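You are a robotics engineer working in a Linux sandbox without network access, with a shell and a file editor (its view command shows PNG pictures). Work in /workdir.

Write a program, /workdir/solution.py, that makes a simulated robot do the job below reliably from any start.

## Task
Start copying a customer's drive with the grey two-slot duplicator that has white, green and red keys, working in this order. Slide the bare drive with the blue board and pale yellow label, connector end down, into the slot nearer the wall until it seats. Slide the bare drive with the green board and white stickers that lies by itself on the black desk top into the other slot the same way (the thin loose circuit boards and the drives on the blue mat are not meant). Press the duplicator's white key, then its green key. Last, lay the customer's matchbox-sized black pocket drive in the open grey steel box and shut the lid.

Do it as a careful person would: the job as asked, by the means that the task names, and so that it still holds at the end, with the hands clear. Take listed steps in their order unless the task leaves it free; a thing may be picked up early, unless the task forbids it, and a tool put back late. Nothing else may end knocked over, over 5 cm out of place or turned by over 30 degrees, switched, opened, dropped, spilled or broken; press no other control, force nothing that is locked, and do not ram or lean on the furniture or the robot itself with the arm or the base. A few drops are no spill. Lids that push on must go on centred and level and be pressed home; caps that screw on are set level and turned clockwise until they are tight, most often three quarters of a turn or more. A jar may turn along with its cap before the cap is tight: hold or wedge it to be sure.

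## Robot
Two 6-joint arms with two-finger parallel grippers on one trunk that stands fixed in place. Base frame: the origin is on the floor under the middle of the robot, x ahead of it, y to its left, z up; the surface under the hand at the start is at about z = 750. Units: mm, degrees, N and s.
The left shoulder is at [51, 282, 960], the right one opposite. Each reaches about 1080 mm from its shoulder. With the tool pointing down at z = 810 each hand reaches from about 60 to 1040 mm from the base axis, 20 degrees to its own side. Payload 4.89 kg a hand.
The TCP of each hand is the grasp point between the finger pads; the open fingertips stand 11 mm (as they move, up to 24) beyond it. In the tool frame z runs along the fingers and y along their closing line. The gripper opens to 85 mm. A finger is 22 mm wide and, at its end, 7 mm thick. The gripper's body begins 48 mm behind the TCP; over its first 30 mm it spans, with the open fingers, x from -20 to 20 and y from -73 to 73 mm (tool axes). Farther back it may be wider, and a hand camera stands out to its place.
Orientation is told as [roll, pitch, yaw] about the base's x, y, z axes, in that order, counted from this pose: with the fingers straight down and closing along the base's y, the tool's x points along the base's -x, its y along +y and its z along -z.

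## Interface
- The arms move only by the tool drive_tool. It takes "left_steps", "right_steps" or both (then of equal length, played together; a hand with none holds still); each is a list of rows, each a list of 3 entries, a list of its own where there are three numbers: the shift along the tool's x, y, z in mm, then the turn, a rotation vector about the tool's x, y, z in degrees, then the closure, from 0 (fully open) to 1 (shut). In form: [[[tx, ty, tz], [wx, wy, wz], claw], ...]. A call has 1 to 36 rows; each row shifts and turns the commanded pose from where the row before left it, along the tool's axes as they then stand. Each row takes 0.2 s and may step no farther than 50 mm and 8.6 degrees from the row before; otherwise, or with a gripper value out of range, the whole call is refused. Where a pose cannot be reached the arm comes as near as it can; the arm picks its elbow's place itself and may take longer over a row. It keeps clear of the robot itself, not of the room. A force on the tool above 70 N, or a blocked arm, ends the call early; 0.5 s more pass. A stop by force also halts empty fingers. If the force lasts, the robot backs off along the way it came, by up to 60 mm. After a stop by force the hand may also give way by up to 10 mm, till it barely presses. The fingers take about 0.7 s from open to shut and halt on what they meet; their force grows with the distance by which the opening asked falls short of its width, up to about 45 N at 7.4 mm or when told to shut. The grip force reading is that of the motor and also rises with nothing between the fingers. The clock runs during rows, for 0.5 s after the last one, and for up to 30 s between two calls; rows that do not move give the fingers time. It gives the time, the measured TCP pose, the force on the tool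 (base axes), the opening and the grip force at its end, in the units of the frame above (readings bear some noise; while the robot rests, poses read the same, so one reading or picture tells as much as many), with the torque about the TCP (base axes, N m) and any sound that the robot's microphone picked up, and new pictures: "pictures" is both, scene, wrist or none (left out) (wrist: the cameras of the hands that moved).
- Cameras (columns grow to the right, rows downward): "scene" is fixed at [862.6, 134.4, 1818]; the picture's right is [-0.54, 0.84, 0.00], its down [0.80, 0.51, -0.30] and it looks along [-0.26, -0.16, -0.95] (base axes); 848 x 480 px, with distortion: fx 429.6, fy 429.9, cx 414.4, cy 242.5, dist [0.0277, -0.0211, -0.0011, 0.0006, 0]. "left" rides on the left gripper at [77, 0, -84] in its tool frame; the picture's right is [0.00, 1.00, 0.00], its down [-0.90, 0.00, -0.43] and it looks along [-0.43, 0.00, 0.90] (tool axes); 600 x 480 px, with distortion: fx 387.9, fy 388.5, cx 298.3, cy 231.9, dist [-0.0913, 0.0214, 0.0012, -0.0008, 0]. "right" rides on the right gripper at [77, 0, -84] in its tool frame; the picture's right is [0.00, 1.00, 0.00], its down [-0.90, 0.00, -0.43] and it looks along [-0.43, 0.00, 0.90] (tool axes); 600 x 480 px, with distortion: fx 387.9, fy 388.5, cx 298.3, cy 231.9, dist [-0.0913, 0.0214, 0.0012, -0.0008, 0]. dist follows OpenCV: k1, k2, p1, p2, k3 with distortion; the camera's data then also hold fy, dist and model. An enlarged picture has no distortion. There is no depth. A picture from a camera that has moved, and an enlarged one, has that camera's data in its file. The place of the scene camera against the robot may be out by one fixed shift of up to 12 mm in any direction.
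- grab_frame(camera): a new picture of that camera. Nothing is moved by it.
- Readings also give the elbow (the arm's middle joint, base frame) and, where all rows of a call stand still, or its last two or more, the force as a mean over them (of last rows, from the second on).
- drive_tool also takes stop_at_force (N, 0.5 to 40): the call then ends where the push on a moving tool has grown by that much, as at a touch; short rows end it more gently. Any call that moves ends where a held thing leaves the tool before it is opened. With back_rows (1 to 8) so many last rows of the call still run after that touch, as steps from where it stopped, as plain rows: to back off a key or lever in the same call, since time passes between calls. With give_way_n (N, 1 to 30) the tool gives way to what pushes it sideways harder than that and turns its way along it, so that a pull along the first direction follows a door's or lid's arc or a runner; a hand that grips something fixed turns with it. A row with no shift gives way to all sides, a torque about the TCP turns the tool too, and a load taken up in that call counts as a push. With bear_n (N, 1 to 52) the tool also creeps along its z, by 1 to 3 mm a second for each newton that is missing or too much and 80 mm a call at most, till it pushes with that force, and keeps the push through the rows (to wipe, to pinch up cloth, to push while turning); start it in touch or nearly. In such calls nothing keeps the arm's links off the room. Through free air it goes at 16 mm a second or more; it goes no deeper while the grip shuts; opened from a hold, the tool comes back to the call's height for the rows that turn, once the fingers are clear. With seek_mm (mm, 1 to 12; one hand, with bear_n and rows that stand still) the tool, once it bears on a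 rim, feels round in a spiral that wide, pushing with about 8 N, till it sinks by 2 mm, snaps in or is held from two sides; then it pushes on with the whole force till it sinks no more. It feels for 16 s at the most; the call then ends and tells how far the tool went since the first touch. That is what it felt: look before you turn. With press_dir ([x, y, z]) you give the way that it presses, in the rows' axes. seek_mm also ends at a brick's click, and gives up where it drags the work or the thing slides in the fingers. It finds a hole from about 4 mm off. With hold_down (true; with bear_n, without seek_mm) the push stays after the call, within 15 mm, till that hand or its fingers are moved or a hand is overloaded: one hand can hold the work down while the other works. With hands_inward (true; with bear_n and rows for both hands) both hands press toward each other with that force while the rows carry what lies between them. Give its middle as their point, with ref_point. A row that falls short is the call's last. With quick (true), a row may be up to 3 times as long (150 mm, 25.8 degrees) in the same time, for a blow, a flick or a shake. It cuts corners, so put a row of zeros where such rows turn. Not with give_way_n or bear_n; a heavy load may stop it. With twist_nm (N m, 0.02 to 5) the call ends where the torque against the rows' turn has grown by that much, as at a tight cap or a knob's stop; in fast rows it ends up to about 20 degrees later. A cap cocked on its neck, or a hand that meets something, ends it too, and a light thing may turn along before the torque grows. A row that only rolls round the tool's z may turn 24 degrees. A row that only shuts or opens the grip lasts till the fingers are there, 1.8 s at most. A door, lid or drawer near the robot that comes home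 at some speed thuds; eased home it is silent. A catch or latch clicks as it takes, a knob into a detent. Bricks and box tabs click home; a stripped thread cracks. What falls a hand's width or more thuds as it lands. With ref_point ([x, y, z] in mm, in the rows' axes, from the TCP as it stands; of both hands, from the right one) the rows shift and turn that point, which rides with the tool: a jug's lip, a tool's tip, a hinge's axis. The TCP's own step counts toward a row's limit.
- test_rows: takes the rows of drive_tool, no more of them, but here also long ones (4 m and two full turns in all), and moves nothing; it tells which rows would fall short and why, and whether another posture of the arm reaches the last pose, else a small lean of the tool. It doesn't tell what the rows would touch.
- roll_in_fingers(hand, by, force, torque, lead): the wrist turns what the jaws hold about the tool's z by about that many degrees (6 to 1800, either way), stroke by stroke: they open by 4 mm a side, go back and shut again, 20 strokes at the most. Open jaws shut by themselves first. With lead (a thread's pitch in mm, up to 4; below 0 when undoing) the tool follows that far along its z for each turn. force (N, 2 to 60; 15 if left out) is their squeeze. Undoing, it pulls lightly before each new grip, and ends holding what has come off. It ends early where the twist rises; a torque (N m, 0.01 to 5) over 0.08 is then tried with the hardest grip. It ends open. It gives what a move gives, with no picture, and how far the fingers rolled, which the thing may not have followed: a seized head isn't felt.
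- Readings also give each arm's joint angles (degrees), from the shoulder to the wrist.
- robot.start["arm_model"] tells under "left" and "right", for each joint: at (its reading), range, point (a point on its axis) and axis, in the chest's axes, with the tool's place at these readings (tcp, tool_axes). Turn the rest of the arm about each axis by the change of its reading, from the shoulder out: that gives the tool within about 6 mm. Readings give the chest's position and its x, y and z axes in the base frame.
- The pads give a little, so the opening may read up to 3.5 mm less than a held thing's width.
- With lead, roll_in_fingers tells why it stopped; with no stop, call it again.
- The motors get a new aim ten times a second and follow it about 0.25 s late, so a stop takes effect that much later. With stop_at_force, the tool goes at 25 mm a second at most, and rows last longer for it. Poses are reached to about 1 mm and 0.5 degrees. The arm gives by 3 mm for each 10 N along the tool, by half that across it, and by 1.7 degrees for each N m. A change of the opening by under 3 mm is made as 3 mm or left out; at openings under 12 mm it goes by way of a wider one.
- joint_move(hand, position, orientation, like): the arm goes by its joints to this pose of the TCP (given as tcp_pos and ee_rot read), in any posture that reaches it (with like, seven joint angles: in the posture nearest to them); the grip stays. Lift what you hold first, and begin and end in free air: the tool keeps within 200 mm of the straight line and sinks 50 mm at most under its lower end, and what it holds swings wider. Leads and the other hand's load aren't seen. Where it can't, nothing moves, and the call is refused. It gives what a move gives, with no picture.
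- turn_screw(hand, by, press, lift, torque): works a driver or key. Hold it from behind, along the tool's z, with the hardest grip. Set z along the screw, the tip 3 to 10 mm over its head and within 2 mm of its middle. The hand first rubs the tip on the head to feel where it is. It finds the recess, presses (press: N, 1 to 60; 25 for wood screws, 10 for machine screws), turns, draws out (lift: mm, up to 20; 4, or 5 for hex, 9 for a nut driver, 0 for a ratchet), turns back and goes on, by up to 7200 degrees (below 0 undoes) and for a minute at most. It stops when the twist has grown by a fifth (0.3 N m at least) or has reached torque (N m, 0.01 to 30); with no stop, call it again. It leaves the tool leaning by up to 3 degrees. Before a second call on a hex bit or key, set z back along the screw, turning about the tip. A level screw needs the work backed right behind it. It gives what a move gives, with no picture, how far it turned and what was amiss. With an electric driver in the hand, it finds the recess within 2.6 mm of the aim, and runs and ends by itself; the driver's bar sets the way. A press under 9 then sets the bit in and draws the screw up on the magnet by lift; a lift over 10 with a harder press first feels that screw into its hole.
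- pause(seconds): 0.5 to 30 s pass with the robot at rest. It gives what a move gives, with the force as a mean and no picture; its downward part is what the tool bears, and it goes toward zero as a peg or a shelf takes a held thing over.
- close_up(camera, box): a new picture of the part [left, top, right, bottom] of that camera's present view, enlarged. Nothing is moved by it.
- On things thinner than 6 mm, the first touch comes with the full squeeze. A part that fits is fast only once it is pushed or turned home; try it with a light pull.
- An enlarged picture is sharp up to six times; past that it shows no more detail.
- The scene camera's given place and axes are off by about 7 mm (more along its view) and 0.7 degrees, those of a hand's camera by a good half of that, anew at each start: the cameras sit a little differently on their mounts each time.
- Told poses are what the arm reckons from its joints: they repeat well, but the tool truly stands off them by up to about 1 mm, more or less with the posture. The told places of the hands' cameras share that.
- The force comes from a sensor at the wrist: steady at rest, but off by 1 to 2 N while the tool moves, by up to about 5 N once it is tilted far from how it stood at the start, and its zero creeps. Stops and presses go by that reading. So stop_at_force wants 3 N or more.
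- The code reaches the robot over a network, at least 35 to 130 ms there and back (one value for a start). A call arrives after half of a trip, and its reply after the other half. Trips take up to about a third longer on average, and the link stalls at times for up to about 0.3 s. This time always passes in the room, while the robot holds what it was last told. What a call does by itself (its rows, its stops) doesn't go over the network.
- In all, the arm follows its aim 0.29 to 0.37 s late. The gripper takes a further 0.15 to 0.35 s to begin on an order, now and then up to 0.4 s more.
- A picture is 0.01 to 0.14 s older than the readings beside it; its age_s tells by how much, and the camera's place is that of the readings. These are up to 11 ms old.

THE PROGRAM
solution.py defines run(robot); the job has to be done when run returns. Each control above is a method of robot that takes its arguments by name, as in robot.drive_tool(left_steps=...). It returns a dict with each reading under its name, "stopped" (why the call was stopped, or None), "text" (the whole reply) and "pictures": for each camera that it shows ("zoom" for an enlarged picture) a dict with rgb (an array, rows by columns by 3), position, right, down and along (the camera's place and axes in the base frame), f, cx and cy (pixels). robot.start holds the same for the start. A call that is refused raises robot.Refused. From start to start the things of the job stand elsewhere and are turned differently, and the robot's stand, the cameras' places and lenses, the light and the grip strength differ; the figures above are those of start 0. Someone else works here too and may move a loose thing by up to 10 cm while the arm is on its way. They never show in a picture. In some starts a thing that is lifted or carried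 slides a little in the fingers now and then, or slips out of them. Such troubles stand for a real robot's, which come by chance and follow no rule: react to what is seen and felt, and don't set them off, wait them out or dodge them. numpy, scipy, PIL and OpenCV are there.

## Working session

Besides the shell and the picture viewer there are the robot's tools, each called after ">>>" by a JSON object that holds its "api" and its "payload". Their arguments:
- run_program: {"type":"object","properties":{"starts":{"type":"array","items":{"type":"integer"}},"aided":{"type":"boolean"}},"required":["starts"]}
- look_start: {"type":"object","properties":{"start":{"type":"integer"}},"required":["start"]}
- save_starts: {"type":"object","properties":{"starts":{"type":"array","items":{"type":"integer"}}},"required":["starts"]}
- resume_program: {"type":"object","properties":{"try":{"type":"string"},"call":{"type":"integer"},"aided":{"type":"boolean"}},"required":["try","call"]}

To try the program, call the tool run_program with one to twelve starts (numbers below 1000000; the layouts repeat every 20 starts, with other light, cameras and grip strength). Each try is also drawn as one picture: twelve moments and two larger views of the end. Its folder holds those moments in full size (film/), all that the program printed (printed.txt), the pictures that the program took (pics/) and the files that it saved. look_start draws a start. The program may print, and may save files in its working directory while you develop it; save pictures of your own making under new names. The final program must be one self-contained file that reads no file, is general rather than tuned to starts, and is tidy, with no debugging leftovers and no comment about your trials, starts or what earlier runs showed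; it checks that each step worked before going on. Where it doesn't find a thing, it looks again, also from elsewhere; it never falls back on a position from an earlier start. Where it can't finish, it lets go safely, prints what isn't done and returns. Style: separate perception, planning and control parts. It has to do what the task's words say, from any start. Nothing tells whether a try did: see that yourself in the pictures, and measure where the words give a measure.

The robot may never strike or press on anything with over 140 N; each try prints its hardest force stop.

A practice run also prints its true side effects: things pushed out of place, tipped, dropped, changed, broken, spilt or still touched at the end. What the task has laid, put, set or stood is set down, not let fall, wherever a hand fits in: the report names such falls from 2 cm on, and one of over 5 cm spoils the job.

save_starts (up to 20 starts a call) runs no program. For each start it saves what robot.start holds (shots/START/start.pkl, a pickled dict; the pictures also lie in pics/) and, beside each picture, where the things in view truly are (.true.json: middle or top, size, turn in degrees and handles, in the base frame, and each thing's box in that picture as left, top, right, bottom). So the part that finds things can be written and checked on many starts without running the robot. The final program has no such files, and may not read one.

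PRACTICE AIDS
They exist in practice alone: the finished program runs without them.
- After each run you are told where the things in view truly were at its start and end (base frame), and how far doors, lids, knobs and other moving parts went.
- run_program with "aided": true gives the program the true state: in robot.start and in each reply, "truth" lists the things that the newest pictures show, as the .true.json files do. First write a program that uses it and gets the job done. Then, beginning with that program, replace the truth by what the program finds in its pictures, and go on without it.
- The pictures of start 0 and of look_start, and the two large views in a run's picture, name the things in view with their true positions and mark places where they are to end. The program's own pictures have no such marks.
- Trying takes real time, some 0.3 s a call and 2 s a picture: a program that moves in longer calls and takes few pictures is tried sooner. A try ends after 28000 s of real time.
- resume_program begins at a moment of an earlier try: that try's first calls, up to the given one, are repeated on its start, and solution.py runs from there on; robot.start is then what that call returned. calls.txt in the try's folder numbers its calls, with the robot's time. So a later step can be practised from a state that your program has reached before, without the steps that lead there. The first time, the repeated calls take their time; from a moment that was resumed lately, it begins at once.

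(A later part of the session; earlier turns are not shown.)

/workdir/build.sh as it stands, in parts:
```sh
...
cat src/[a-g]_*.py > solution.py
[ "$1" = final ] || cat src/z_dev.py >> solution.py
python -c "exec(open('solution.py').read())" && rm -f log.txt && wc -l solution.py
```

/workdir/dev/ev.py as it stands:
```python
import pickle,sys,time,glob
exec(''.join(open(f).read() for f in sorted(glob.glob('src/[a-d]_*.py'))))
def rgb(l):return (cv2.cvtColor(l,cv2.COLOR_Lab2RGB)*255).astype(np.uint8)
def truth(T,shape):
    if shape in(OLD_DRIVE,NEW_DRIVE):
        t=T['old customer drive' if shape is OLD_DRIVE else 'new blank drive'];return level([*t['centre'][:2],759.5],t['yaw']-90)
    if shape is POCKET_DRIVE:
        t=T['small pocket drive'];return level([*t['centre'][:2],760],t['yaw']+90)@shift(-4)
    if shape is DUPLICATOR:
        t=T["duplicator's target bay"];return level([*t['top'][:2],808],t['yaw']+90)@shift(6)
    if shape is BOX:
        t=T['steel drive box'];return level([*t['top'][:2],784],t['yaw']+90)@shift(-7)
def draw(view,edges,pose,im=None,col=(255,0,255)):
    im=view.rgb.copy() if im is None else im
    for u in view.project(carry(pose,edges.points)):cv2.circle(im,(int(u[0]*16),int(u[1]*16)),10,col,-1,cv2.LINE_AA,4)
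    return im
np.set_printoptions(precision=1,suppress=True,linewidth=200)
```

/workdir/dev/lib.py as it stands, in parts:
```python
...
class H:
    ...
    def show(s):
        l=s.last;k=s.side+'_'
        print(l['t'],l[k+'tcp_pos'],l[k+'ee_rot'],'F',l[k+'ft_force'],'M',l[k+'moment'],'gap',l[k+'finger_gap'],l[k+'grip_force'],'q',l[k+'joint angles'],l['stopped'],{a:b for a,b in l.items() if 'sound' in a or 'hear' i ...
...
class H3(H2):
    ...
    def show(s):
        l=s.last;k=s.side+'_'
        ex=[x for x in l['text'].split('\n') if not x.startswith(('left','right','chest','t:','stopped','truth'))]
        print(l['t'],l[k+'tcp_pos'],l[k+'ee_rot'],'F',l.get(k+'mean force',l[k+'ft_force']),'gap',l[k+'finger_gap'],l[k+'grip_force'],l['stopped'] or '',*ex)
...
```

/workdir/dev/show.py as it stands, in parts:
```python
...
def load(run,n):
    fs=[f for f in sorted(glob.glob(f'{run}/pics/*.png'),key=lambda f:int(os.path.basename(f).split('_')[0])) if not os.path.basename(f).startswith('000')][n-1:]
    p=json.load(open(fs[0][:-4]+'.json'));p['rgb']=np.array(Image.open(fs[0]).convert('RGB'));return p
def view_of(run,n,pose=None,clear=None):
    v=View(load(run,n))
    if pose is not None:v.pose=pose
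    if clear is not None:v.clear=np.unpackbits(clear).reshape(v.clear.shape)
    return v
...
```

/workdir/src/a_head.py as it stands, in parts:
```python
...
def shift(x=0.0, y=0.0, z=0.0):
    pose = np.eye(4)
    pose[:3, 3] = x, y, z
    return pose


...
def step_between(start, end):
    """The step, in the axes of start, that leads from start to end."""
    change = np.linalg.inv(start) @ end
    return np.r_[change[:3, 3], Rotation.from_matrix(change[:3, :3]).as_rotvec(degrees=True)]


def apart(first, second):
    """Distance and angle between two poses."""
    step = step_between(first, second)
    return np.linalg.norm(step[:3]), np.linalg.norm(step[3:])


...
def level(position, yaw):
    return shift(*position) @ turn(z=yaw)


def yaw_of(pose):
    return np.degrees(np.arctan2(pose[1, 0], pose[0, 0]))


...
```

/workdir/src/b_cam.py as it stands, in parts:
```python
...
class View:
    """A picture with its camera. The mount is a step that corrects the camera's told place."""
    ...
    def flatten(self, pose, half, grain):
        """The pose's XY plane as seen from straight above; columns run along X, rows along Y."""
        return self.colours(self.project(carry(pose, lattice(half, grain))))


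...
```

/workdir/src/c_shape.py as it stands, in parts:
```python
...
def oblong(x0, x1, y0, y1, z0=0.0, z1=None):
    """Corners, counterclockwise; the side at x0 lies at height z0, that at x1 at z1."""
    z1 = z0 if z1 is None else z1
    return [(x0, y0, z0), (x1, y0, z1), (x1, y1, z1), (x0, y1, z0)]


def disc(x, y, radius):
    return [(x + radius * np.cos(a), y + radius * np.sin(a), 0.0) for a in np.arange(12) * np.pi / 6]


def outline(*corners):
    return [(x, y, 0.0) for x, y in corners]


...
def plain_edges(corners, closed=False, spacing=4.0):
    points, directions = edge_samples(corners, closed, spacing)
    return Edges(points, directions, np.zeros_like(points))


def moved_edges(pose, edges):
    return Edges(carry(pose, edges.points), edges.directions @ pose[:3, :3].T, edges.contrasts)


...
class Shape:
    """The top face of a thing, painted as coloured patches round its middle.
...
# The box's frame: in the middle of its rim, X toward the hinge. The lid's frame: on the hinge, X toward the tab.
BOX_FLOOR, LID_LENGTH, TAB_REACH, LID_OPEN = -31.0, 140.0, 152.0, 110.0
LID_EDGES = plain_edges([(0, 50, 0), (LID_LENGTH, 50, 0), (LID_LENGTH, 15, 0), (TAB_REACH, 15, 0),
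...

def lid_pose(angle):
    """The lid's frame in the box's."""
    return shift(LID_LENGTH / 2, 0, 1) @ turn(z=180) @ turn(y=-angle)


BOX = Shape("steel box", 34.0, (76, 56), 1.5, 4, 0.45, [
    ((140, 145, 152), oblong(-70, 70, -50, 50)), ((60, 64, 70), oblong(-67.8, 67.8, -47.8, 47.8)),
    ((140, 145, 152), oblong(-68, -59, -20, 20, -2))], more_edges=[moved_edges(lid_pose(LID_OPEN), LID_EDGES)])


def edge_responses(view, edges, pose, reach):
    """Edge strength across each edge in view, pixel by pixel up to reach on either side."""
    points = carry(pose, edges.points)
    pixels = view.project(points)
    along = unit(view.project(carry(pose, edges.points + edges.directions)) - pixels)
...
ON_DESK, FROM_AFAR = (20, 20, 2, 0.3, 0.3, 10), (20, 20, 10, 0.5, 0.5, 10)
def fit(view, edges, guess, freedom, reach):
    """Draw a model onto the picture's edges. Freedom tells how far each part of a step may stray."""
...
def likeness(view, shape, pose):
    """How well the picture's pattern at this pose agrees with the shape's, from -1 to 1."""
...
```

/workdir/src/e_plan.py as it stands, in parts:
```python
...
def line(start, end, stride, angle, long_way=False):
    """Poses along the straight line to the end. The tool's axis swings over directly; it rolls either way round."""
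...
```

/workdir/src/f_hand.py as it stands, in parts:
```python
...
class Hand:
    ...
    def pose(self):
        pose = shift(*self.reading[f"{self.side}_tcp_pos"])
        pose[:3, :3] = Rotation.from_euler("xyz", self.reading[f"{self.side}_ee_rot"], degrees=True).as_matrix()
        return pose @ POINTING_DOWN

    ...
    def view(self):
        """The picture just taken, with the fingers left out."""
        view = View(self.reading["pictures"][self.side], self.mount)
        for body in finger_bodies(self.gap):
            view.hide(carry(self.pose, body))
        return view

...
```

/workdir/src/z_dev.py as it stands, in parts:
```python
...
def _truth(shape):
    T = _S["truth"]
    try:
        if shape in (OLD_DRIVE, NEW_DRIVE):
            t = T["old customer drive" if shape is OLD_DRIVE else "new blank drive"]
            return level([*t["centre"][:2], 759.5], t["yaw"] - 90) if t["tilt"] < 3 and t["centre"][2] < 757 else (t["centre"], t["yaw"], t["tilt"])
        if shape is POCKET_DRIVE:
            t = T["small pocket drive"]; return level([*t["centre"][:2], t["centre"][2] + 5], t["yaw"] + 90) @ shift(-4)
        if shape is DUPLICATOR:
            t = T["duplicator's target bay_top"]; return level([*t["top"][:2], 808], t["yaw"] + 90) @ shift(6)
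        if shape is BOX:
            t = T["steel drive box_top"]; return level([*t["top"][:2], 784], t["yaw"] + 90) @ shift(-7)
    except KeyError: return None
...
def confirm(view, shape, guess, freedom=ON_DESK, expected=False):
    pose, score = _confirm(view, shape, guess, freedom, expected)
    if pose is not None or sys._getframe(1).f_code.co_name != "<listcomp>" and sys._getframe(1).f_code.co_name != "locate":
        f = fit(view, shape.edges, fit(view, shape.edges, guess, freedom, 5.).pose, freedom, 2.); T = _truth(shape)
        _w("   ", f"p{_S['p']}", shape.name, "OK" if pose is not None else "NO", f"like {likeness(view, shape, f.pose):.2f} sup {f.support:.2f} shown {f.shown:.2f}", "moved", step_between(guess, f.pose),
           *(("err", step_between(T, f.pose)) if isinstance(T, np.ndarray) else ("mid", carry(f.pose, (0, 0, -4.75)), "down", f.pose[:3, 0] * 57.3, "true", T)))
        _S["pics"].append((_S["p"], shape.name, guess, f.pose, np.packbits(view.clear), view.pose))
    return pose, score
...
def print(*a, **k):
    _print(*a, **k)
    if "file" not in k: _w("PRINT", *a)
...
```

```bash
cd /workdir && for s in 103 104 107 109 111 113 119; do echo == $s; grep "steel box" runs/017_start$s/log.txt | sed 's/moved.*err/err/' | cut -c5-100 | tail -7 | tr '\n' '|'; echo; grep "lid_angle\|calibrate_mount\|holds" runs/017_start$s/log.txt | tr -d '\n' | sed 's/  */ /g'; echo; done; grep "green drive" runs/017_start101/log.txt | tail -2 | cut -c1-200; python dev/show.py 017_start101 14 15 16 28 29 30
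```

```text
== 103
p42 steel box OK like 0.58 sup 0.95 shown 1.00 err [-2.5  1.6 -3.8 -0.  -0.2  0.2]|p46 steel box OK like 0.64 sup 0.94 shown 0.87 err [-1.3  1.8 -4.1 -0.   0.   0.1]|p47 steel box OK like 0.40 sup 0.77 shown 0.67 err [-1.5  1.5 -3.4 -0.   0.1  0.1]|p48 steel box OK like 0.34 sup 0.85 shown 0.60 err [-0.4  1.7 -3.2 -0.   0.1  0.1]|p49 steel box OK like 0.49 sup 0.93 shown 1.00 err [-2.6  1.6 -3.8 -0.1 -0.2  0.1]|p50 steel box OK like 0.52 sup 0.91 shown 1.00 err [-2.2  1.7 -4.3 -0.1 -0.   0.2]|p51 steel box OK like 0.41 sup 0.85 shown 1.00 err [-4.   0.9 -4.6 -0.1  0.   0.2]|
 calibrate_mount -> [-2.6 -2.2 1.6 0.1 0. -0.7] calibrate_mount -> [-0.3 -2. 2.6 -0.2 -0.2 -0.3] holds_pocket_drive -> False holds_pocket_drive -> True lid_angle -> 110.5 lid_angle -> 0.0
== 104
p49 steel box OK like 0.75 sup 0.96 shown 1.00 err [ 1.1  0.1 -3.4 -0.  -0.1  0.4]|p53 steel box OK like 0.75 sup 0.94 shown 0.86 err [ 1.7 -0.5 -2.9 -0.  -0.   0.4]|p54 steel box OK like 0.45 sup 0.72 shown 0.66 err [ 2.   0.2 -2.4 -0.   0.1  0.3]|p55 steel box OK like 0.42 sup 0.80 shown 0.58 err [ 2.8 -0.1 -1.8 -0.   0.   0.4]|p56 steel box OK like 0.53 sup 0.95 shown 1.00 err [ 0.5 -0.6 -3.   0.  -0.2  0.4]|p57 steel box OK like 0.55 sup 0.96 shown 1.00 err [ 0.7 -0.8 -3.3 -0.  -0.2  0.4]|p58 steel box OK like 0.46 sup 0.71 shown 1.00 err [-0.3 -1.  -3.1 -0.2  0.4  0.4]|
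 calibrate_mount -> [-0.1 -1.3 -6.4 0.1 0.1 -0.1] calibrate_mount -> [-2.9 -0.3 -0.4 -0.3 0.1 0.2] holds_pocket_drive -> False holds_pocket_drive -> False holds_pocket_drive -> True lid_angle -> 110.5 lid_angle -> 0.0
== 107
p46 steel box OK like 0.69 sup 0.97 shown 1.00 err [ 0.3  1.  -3.9 -0.  -0.3  0.2]|p50 steel box OK like 0.64 sup 0.87 shown 0.87 err [ 1.4  0.7 -3.9  0.  -0.   0.2]|p51 steel box OK like 0.41 sup 0.75 shown 0.67 err [ 1.1  0.6 -3.7 -0.   0.1  0.1]|p52 steel box OK like 0.39 sup 0.69 shown 0.60 err [ 1.7  0.9 -2.9 -0.   0.1  0.1]|p53 steel box OK like 0.57 sup 0.94 shown 1.00 err [ 0.2  1.  -4.   0.  -0.2  0.2]|p54 steel box OK like 0.57 sup 0.96 shown 1.00 err [ 0.1  1.  -4.1  0.  -0.2  0.2]|p55 steel box OK like 0.48 sup 0.72 shown 1.00 err [-0.7  1.6 -4.1 -0.  -0.1  0.3]|
 calibrate_mount -> [-1.2 2.9 7.9 0.1 0.2 -0.4] calibrate_mount -> [ 0.7 -1.9 0.9 0.1 -0.1 0.2] holds_pocket_drive -> False holds_pocket_drive -> True lid_angle -> 109.5 lid_angle -> 0.5
== 109
p42 steel box OK like 0.70 sup 0.96 shown 1.00 err [-1.6 -1.6 -4.4  0.1 -0.2  0.1]|p46 steel box OK like 0.69 sup 0.93 shown 0.87 err [-0.7 -1.7 -3.4 -0.  -0.1  0. ]|p47 steel box OK like 0.44 sup 0.81 shown 0.68 err [-0.  -1.9 -3.5 -0.   0.  -0. ]|p48 steel box OK like 0.37 sup 0.72 shown 0.60 err [ 0.2 -1.6 -2.5  0.  -0.1 -0.1]|p49 steel box OK like 0.53 sup 0.97 shown 1.00 err [-1.8 -1.9 -3.7 -0.1 -0.2  0. ]|p50 steel box OK like 0.54 sup 0.96 shown 1.00 err [-1.7 -1.9 -3.8 -0.  -0.2  0.1]|p51 steel box OK like 0.48 sup 0.78 shown 1.00 err [-2.8 -1.4 -3.8 -0.1 -0.   0.1]|
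 calibrate_mount -> [ 3.8 -1.7 -4.7 0. -0.3 0. ] calibrate_mount -> [ 1.6 -3.8 -4.5 0.2 -0.5 -0. ] holds_pocket_drive -> False holds_pocket_drive -> True lid_angle -> 111.0 lid_angle -> 0.0
== 111
p42 steel box OK like 0.65 sup 0.94 shown 1.00 err [-1.6  0.9 -4.8  0.1 -0.2  0.2]|p46 steel box OK like 0.62 sup 0.91 shown 0.87 err [-0.9  0.1 -4.2 -0.  -0.   0.3]|p47 steel box OK like 0.36 sup 0.77 shown 0.67 err [-0.3  0.  -3.5 -0.  -0.1  0.3]|p48 steel box OK like 0.35 sup 0.82 shown 0.60 err [-0.3  0.3 -3.4 -0.   0.1  0.3]|p49 steel box OK like 0.48 sup 0.95 shown 1.00 err [-1.9 -0.  -4.8 -0.1 -0.2  0.4]|p50 steel box OK like 0.48 sup 0.93 shown 1.00 err [-1.9 -0.1 -5.3  0.1 -0.   0.2]|p51 steel box OK like 0.47 sup 0.78 shown 1.00 err [-2.9  1.  -5.2  0.1 -0.2  0.3]|
 calibrate_mount -> [ 5.2 -0.1 -3.9 -0.7 0.3 0.1] calibrate_mount -> [ 0.4 -1.7 -5.2 0.1 0.4 0.4] holds_pocket_drive -> False holds_pocket_drive -> True lid_angle -> 110.5 lid_angle -> 0.0
== 113
p48 steel box OK like 0.73 sup 0.94 shown 1.00 err [-1.2  1.  -4.5  0.  -0.2  0.2]|p52 steel box OK like 0.70 sup 0.96 shown 0.87 err [-0.1  0.6 -3.9 -0.1 -0.   0.3]|p53 steel box OK like 0.42 sup 0.75 shown 0.66 err [-0.3  0.6 -3.5 -0.  -0.   0.2]|p54 steel box OK like 0.40 sup 0.67 shown 0.59 err [-0.2  0.8 -2.6  0.  -0.1  0.3]|p55 steel box OK like 0.56 sup 0.92 shown 1.00 err [-1.1  0.2 -4.7  0.1 -0.   0.2]|p56 steel box OK like 0.55 sup 0.90 shown 1.00 err [-1.3  0.4 -4.7  0.1 -0.   0.2]|p57 steel box OK like 0.36 sup 0.68 shown 0.74 err [ 2.  -1.1 -3.4  0.1 -0.2  0.4]|
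 calibrate_mount -> [-0.9 2.4 5.7 0.1 -0.1 0.7] calibrate_mount -> [-2.4 0.1 7.6 -0.2 0.2 0. ] holds_pocket_drive -> False holds_pocket_drive -> True lid_angle -> 0.0 lid_angle -> 0.0
== 119
p54 steel box OK like 0.72 sup 0.93 shown 0.86 err [ 1.1 -0.5 -3.4 -0.1 -0.1  0.2]|p55 steel box OK like 0.36 sup 0.83 shown 0.66 err [ 0.9 -0.3 -3.6 -0.   0.1  0.1]|p56 steel box OK like 0.40 sup 0.83 shown 0.58 err [ 0.8  0.  -2.8 -0.  -0.2  0.1]|p57 steel box OK like 0.52 sup 0.92 shown 1.00 err [ 0.4 -0.7 -3.4 -0.   0.   0.1]|p58 steel box OK like 0.54 sup 0.93 shown 1.00 err [ 0.7 -0.6 -3.5  0.  -0.1  0.2]|p59 steel box OK like 0.54 sup 0.93 shown 1.00 err [ 0.7 -0.6 -3.6  0.  -0.1  0.2]|p60 steel box OK like 0.53 sup 0.91 shown 1.00 err [ 0.7 -0.5 -3.5 -0.  -0.   0. ]|
 calibrate_mount -> [ 1.4 -1.4 -4.9 0.2 0. 0.2] calibrate_mount -> [ 4.3 1.1 1.5 -0.1 -0.7 0.3] holds_pocket_drive -> False holds_pocket_drive -> True lid_angle -> 0.0 lid_angle -> 1.5 lid_angle -> 0.0
PRINT Setback while trying to seat the green drive in the near slot: the left arm does not reach its goal
PRINT not done seat the green drive in the near slot
```

View /workdir/pics/a.png

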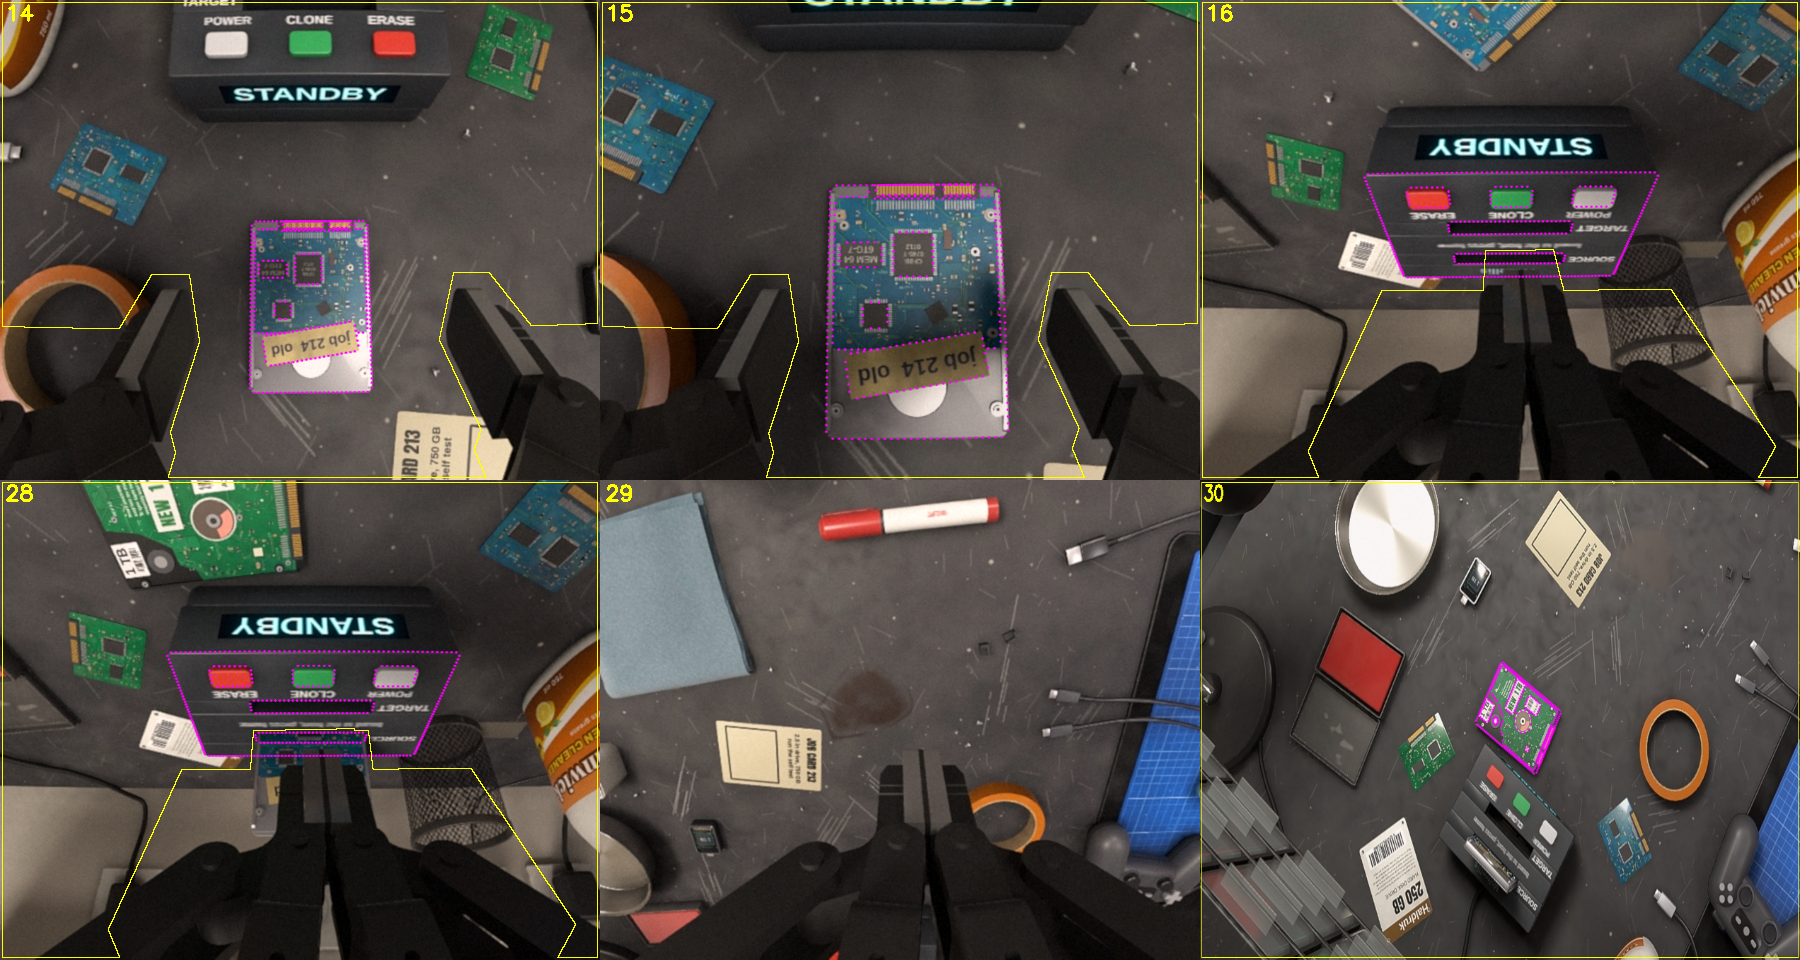

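```bash
cd /workdir && python - <<'E'
s=open('src/c_shape.py').read()
s=s.replace("BOX_FLOOR, LID_LENGTH, TAB_REACH, LID_OPEN = -31.0,","BOX_FLOOR, LID_LENGTH, TAB_REACH, LID_OPEN = -27.5,")
s=s.replace("shift(LID_LENGTH / 2, 0, 1)","shift(LID_LENGTH / 2, 0, 4.5)").replace('Shape("steel box", 34.0','Shape("steel box", 30.5')
open('src/c_shape.py','w').write(s)
s=open('src/z_dev.py').read()
s=s.replace('level([*t["top"][:2], 784], t["yaw"] + 90)','level([*t["top"][:2], 780.5], t["yaw"] + 90)')
s=s.replace("np.packbits(view.clear), view.pose))","np.packbits(view.clear), view.pose))")
open('src/z_dev.py','w').write(s)
E
cat > dev/t13.py <<'E'
import sys;sys.argv=['x']
__name__='m';exec(open('dev/show.py').read())
TR={103:(355,-33,-78),104:(365,-128,-113),107:(356,-58,-155),109:(388,9,-138),111:(336,-131,-122),113:(414,21,-101),119:(381,-156,-64)}
ims=[]
for s,(x,y,a) in TR.items():
    run=f'runs/017_start{s}';F=pickle.load(open(run+'/fits.pkl','rb'));T=level([x,y,780.5],a+90)@shift(-7);out=[];seen=set()
    for m,name,g,p,c,vp in F:
        if name=='steel box' and apart(p,T)[1]<5 and m not in seen and vp[2,3]<1500:
            seen.add(m);v=view_of(run,m,vp,c)
            f=fit(v,BOX.edges,fit(v,BOX.edges,T,ON_DESK,5.).pose,ON_DESK,2.)
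            out.append(f'{m}:{step_between(T,f.pose)[:3]}');last=v,f
    print(s,*out[-7:])
    if s in(103,109,111):
        v,f=last;L=f.pose@lid_pose(110)
        ims.append(draw(v,BOX.edges,f.pose))
cv2.imwrite('pics/a.png',np.hstack(ims)[...,::-1])
E
python dev/t13.py
```

```text
103 42:[-2.6  1.5 -0.9] 46:[-1.2  1.8 -0.7] 47:[-1.5  1.5  0.1] 48:[-0.4  1.7  0.3] 49:[-2.6  1.6 -0.8] 50:[-2.3  1.6 -1.1] 51:[-3.5  0.9 -0.9]
104 49:[1.2 0.1 0.1] 53:[ 1.8 -0.5  0.5] 54:[2.  0.2 1.1] 55:[ 2.8 -0.1  1.7] 56:[ 0.5 -0.6 -0.1] 57:[ 0.8 -0.9 -0.3] 58:[-0.6 -1.1  0.2]
107 46:[ 0.3  1.1 -1.5] 50:[ 1.4  0.7 -1.1] 51:[ 1.1  0.6 -0.2] 52:[1.7 0.9 0.6] 53:[ 0.2  1.2 -1.4] 54:[ 0.1  1.3 -1.6] 55:[-0.4  1.6 -0.4]
109 42:[-1.6 -1.6 -1.5] 46:[-0.7 -1.7 -0.1] 47:[-0.  -1.9  0. ] 48:[ 0.2 -1.6  1. ] 49:[-1.8 -2.  -0.9] 50:[-1.7 -1.9 -1.1] 51:[-2.6 -1.5 -0.3]
111 42:[-1.6  0.9 -1.4] 46:[-0.9  0.1 -0.8] 47:[-0.3  0.  -0. ] 48:[-0.3  0.3  0.1] 49:[-1.9 -0.  -1.4] 50:[-1.9 -0.  -1.9] 51:[-2.2  0.7 -1.1]
113 48:[-1.2  1.1 -1.3] 52:[-0.1  0.6 -0.5] 53:[-0.3  0.6  0. ] 54:[-0.2  0.8  0.9] 55:[-1.1  0.3 -1.4] 56:[-1.3  0.4 -1.5] 57:[ 2.1 -1.   0. ]
119 54:[ 1.1 -0.6  0.1] 55:[ 0.9 -0.3 -0.1] 56:[0.8 0.  0.7] 57:[ 0.5 -0.7 -0.1] 58:[ 0.8 -0.6 -0. ] 59:[ 0.8 -0.6 -0.1] 60:[ 0.7 -0.5 -0.1]
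```

View /workdir/pics/a.png

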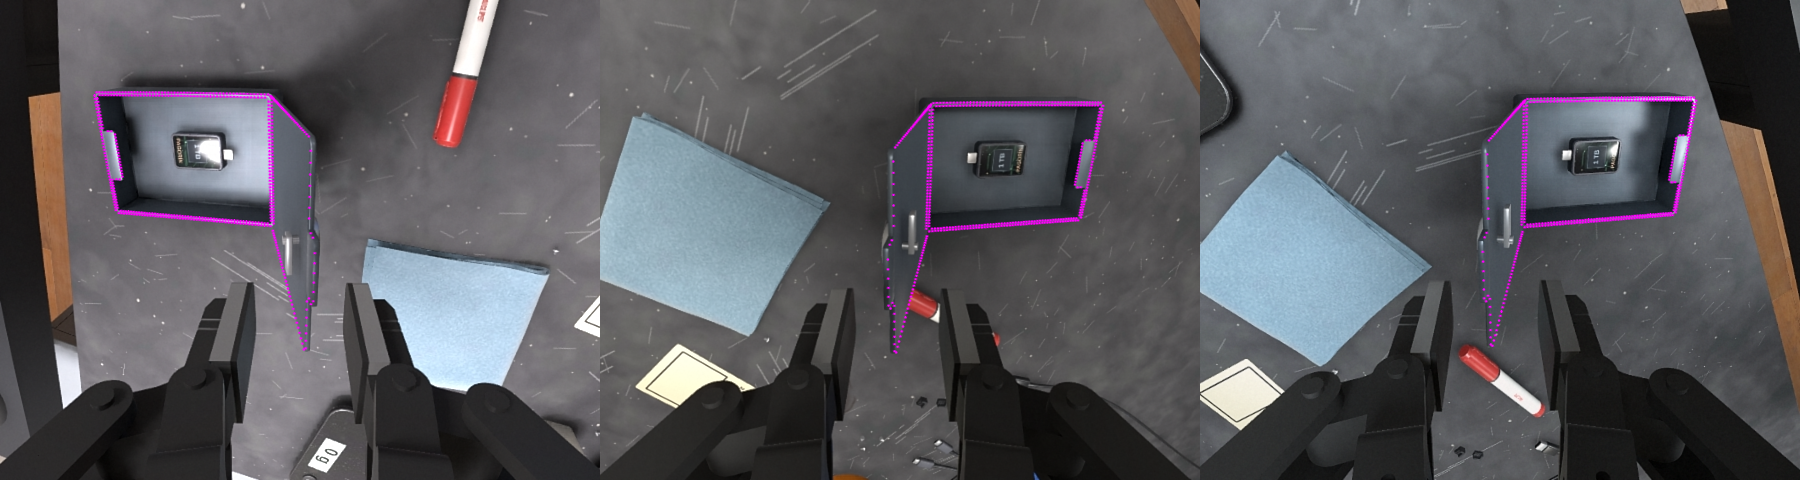

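```bash
cd /workdir && cat > dev/t14.py <<'E'
import sys;sys.argv=['x']
__name__='m';exec(open('dev/show.py').read())
TR={103:(355,-33,-78),104:(365,-128,-113),107:(356,-58,-155),109:(388,9,-138),111:(336,-131,-122)}
ims=[];V=[]
for s,(x,y,a) in TR.items():
    run=f'runs/017_start{s}';F=pickle.load(open(run+'/fits.pkl','rb'))
    m,name,g,p,c,vp=[f for f in F if f[1]=='steel box'][-2]
    v=view_of(run,m,vp,c);mount=step_between(v.told,vp)
    v=View(load(run,m+2),mount);P=level([*p[:2,3],787],yaw_of(p));V.append((v,P))
    im=rgb(v.flatten(P,(90,60),1/3.3))
    if 'SHUT_BOX' in globals():
        f=fit(v,SHUT_BOX.edges,fit(v,SHUT_BOX.edges,P,ON_DESK,5.).pose,ON_DESK,2.);print(s,step_between(P,f.pose),f.support,likeness(v,SHUT_BOX,f.pose))
        im=rgb(v.flatten(f.pose,(90,60),1/3.3))
        for x,y,z in SHUT_BOX.edges.points:cv2.circle(im,(int((x+90)*3.3),int((y+60)*3.3)),1,(255,0,255),-1)
        v=view_of(run,m,vp,c);f=fit(v,SHUT_BOX.edges,fit(v,SHUT_BOX.edges,P,ON_DESK,5.).pose,ON_DESK,2.);print('   open',step_between(P,f.pose),f.support,likeness(v,SHUT_BOX,f.pose))
        v=V[-1][0];P=raised0=shift(z=-6.5)@P;f=fit(v,BOX.edges,fit(v,BOX.edges,P,ON_DESK,5.).pose,ON_DESK,2.);print('   BOX on shut',step_between(P,f.pose),f.support,likeness(v,BOX,f.pose))
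    else:
      for k in range(-90,91,10):cv2.line(im,(int((k+90)*3.3),0),(int((k+90)*3.3),8 if k%50 else 20),(255,255,0))
    ims.append(im)
ims.append(ims[0]*0)
cv2.imwrite('pics/a.png',np.vstack([np.hstack(ims[:3]),np.hstack(ims[3:])])[...,::-1])
E
python dev/t14.py
```

```text
(no output)
```

View /workdir/pics/a.png

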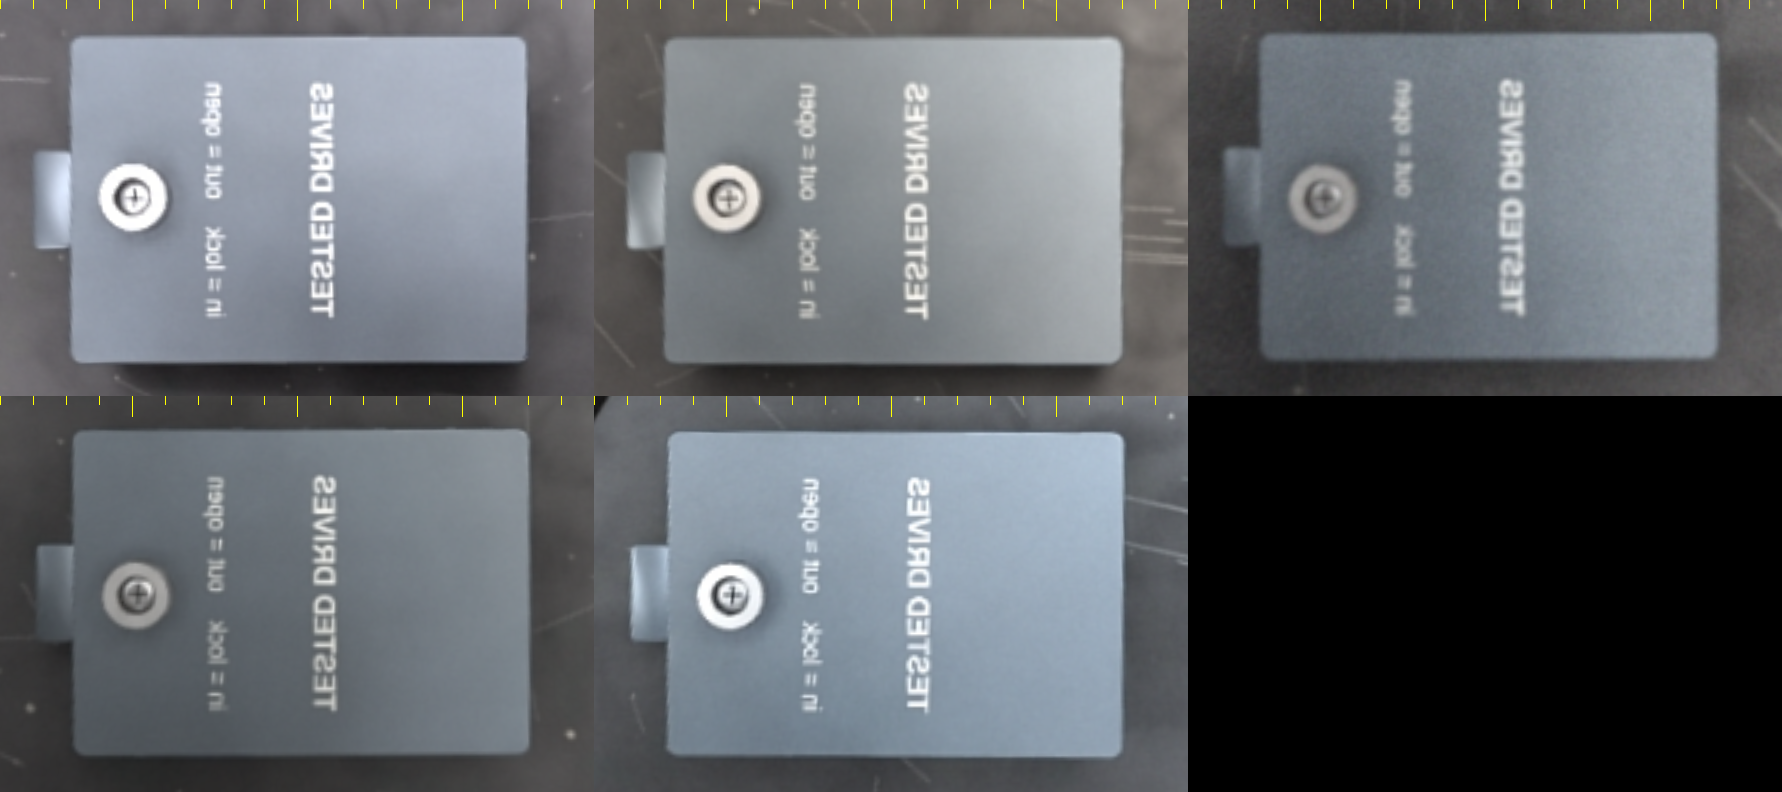

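```bash
cd /workdir && python - <<'E'
s=open('src/c_shape.py').read()
a=s.index("BOX_FLOOR, LID_LENGTH");b=s.index("def lid_pose")
s=s[:a]+'''BOX_FLOOR, HINGE_X, TAB_REACH, LID_OPEN = -27.5, 70.0, 150.0, 110.0
LID_EDGES = plain_edges(outline((1, 49), (139, 49), (139, 14.5), (TAB_REACH, 14.5),
                                (TAB_REACH, -14.5), (139, -14.5), (139, -49), (1, -49)))


'''+s[b:]
s=s.replace("shift(LID_LENGTH / 2, 0, 4.5)","shift(HINGE_X, 0, 4.5)")
s=s.replace('''more_edges=[moved_edges(lid_pose(LID_OPEN), LID_EDGES)])
''','''more_edges=[moved_edges(lid_pose(LID_OPEN), LID_EDGES)])
SHUT_BOX = Shape("shut box", 37.0, (86, 56), 2.0, 8, 0.6, [
    ((125, 135, 145), oblong(-69, 69, -49, 49)), ((130, 140, 150), oblong(-80, -69, -14.5, 14.5)),
    ((200, 200, 200), disc(-50, 0, 10.2))],
    [((120, 120, 120), disc(-50, 0, 5)), ((165, 170, 178), oblong(-27.5, -23, -35, 36)),
     ((185, 190, 195), oblong(4, 11, -35, 36))])
''')
open('src/c_shape.py','w').write(s)
E
python dev/t14.py
```

```text
103 [ 0.7  0.7  1.1 -0.1 -0.1 -0. ] 0.975 0.9403998255729675
   open [ 0.7  0.6 -1.7 -0.  -0.   0.1] 0.86 0.21700288355350494
   BOX on shut [-0.  -0.1  2.  -0.   0.  -0.1] 0.39154661057838447 0.4505053162574768
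104 [ 0.8  1.2  1.9 -0.  -0.   0.1] 0.975 0.9484131932258606
   open [ 0.8  0.7 -0.4 -0.  -0.1  0. ] 0.865 0.18329490721225739
   BOX on shut [0.1 0.4 2.6 0.  0.  0. ] 0.3939351163531185 0.41756871342658997
107 [ 1.4 -0.7  1.6  0.  -0.  -0.2] 0.98 0.9564999341964722
   open [ 0.6 -1.2  1.4  0.  -0.  -0. ] 0.7226219250758489 0.05719137191772461
   BOX on shut [ 0.6  0.1  2.4  0.   0.1 -0.2] 0.40055022051134964 0.4627196788787842
109 [ 1.5 -0.6  1.2  0.1 -0.  -0.2] 0.985 0.9507375955581665
   open [ 0.6  1.1  0.8 -0.  -0.   0.1] 0.7298427232106526 0.13031814992427826
   BOX on shut [ 0.7  0.3  2.   0.   0.  -0.2] 0.39307872165441415 0.44031238555908203
111 [ 1.3  0.   0.4  0.  -0.   0.2] 0.975 0.9479230642318726
   open [ 0.8  0.7 -2.4  0.  -0.  -0.1] 0.865 0.1970731019973755
   BOX on shut [ 0.6  0.9  1.1 -0.   0.   0.2] 0.4314204796157455 0.48371070623397827
```

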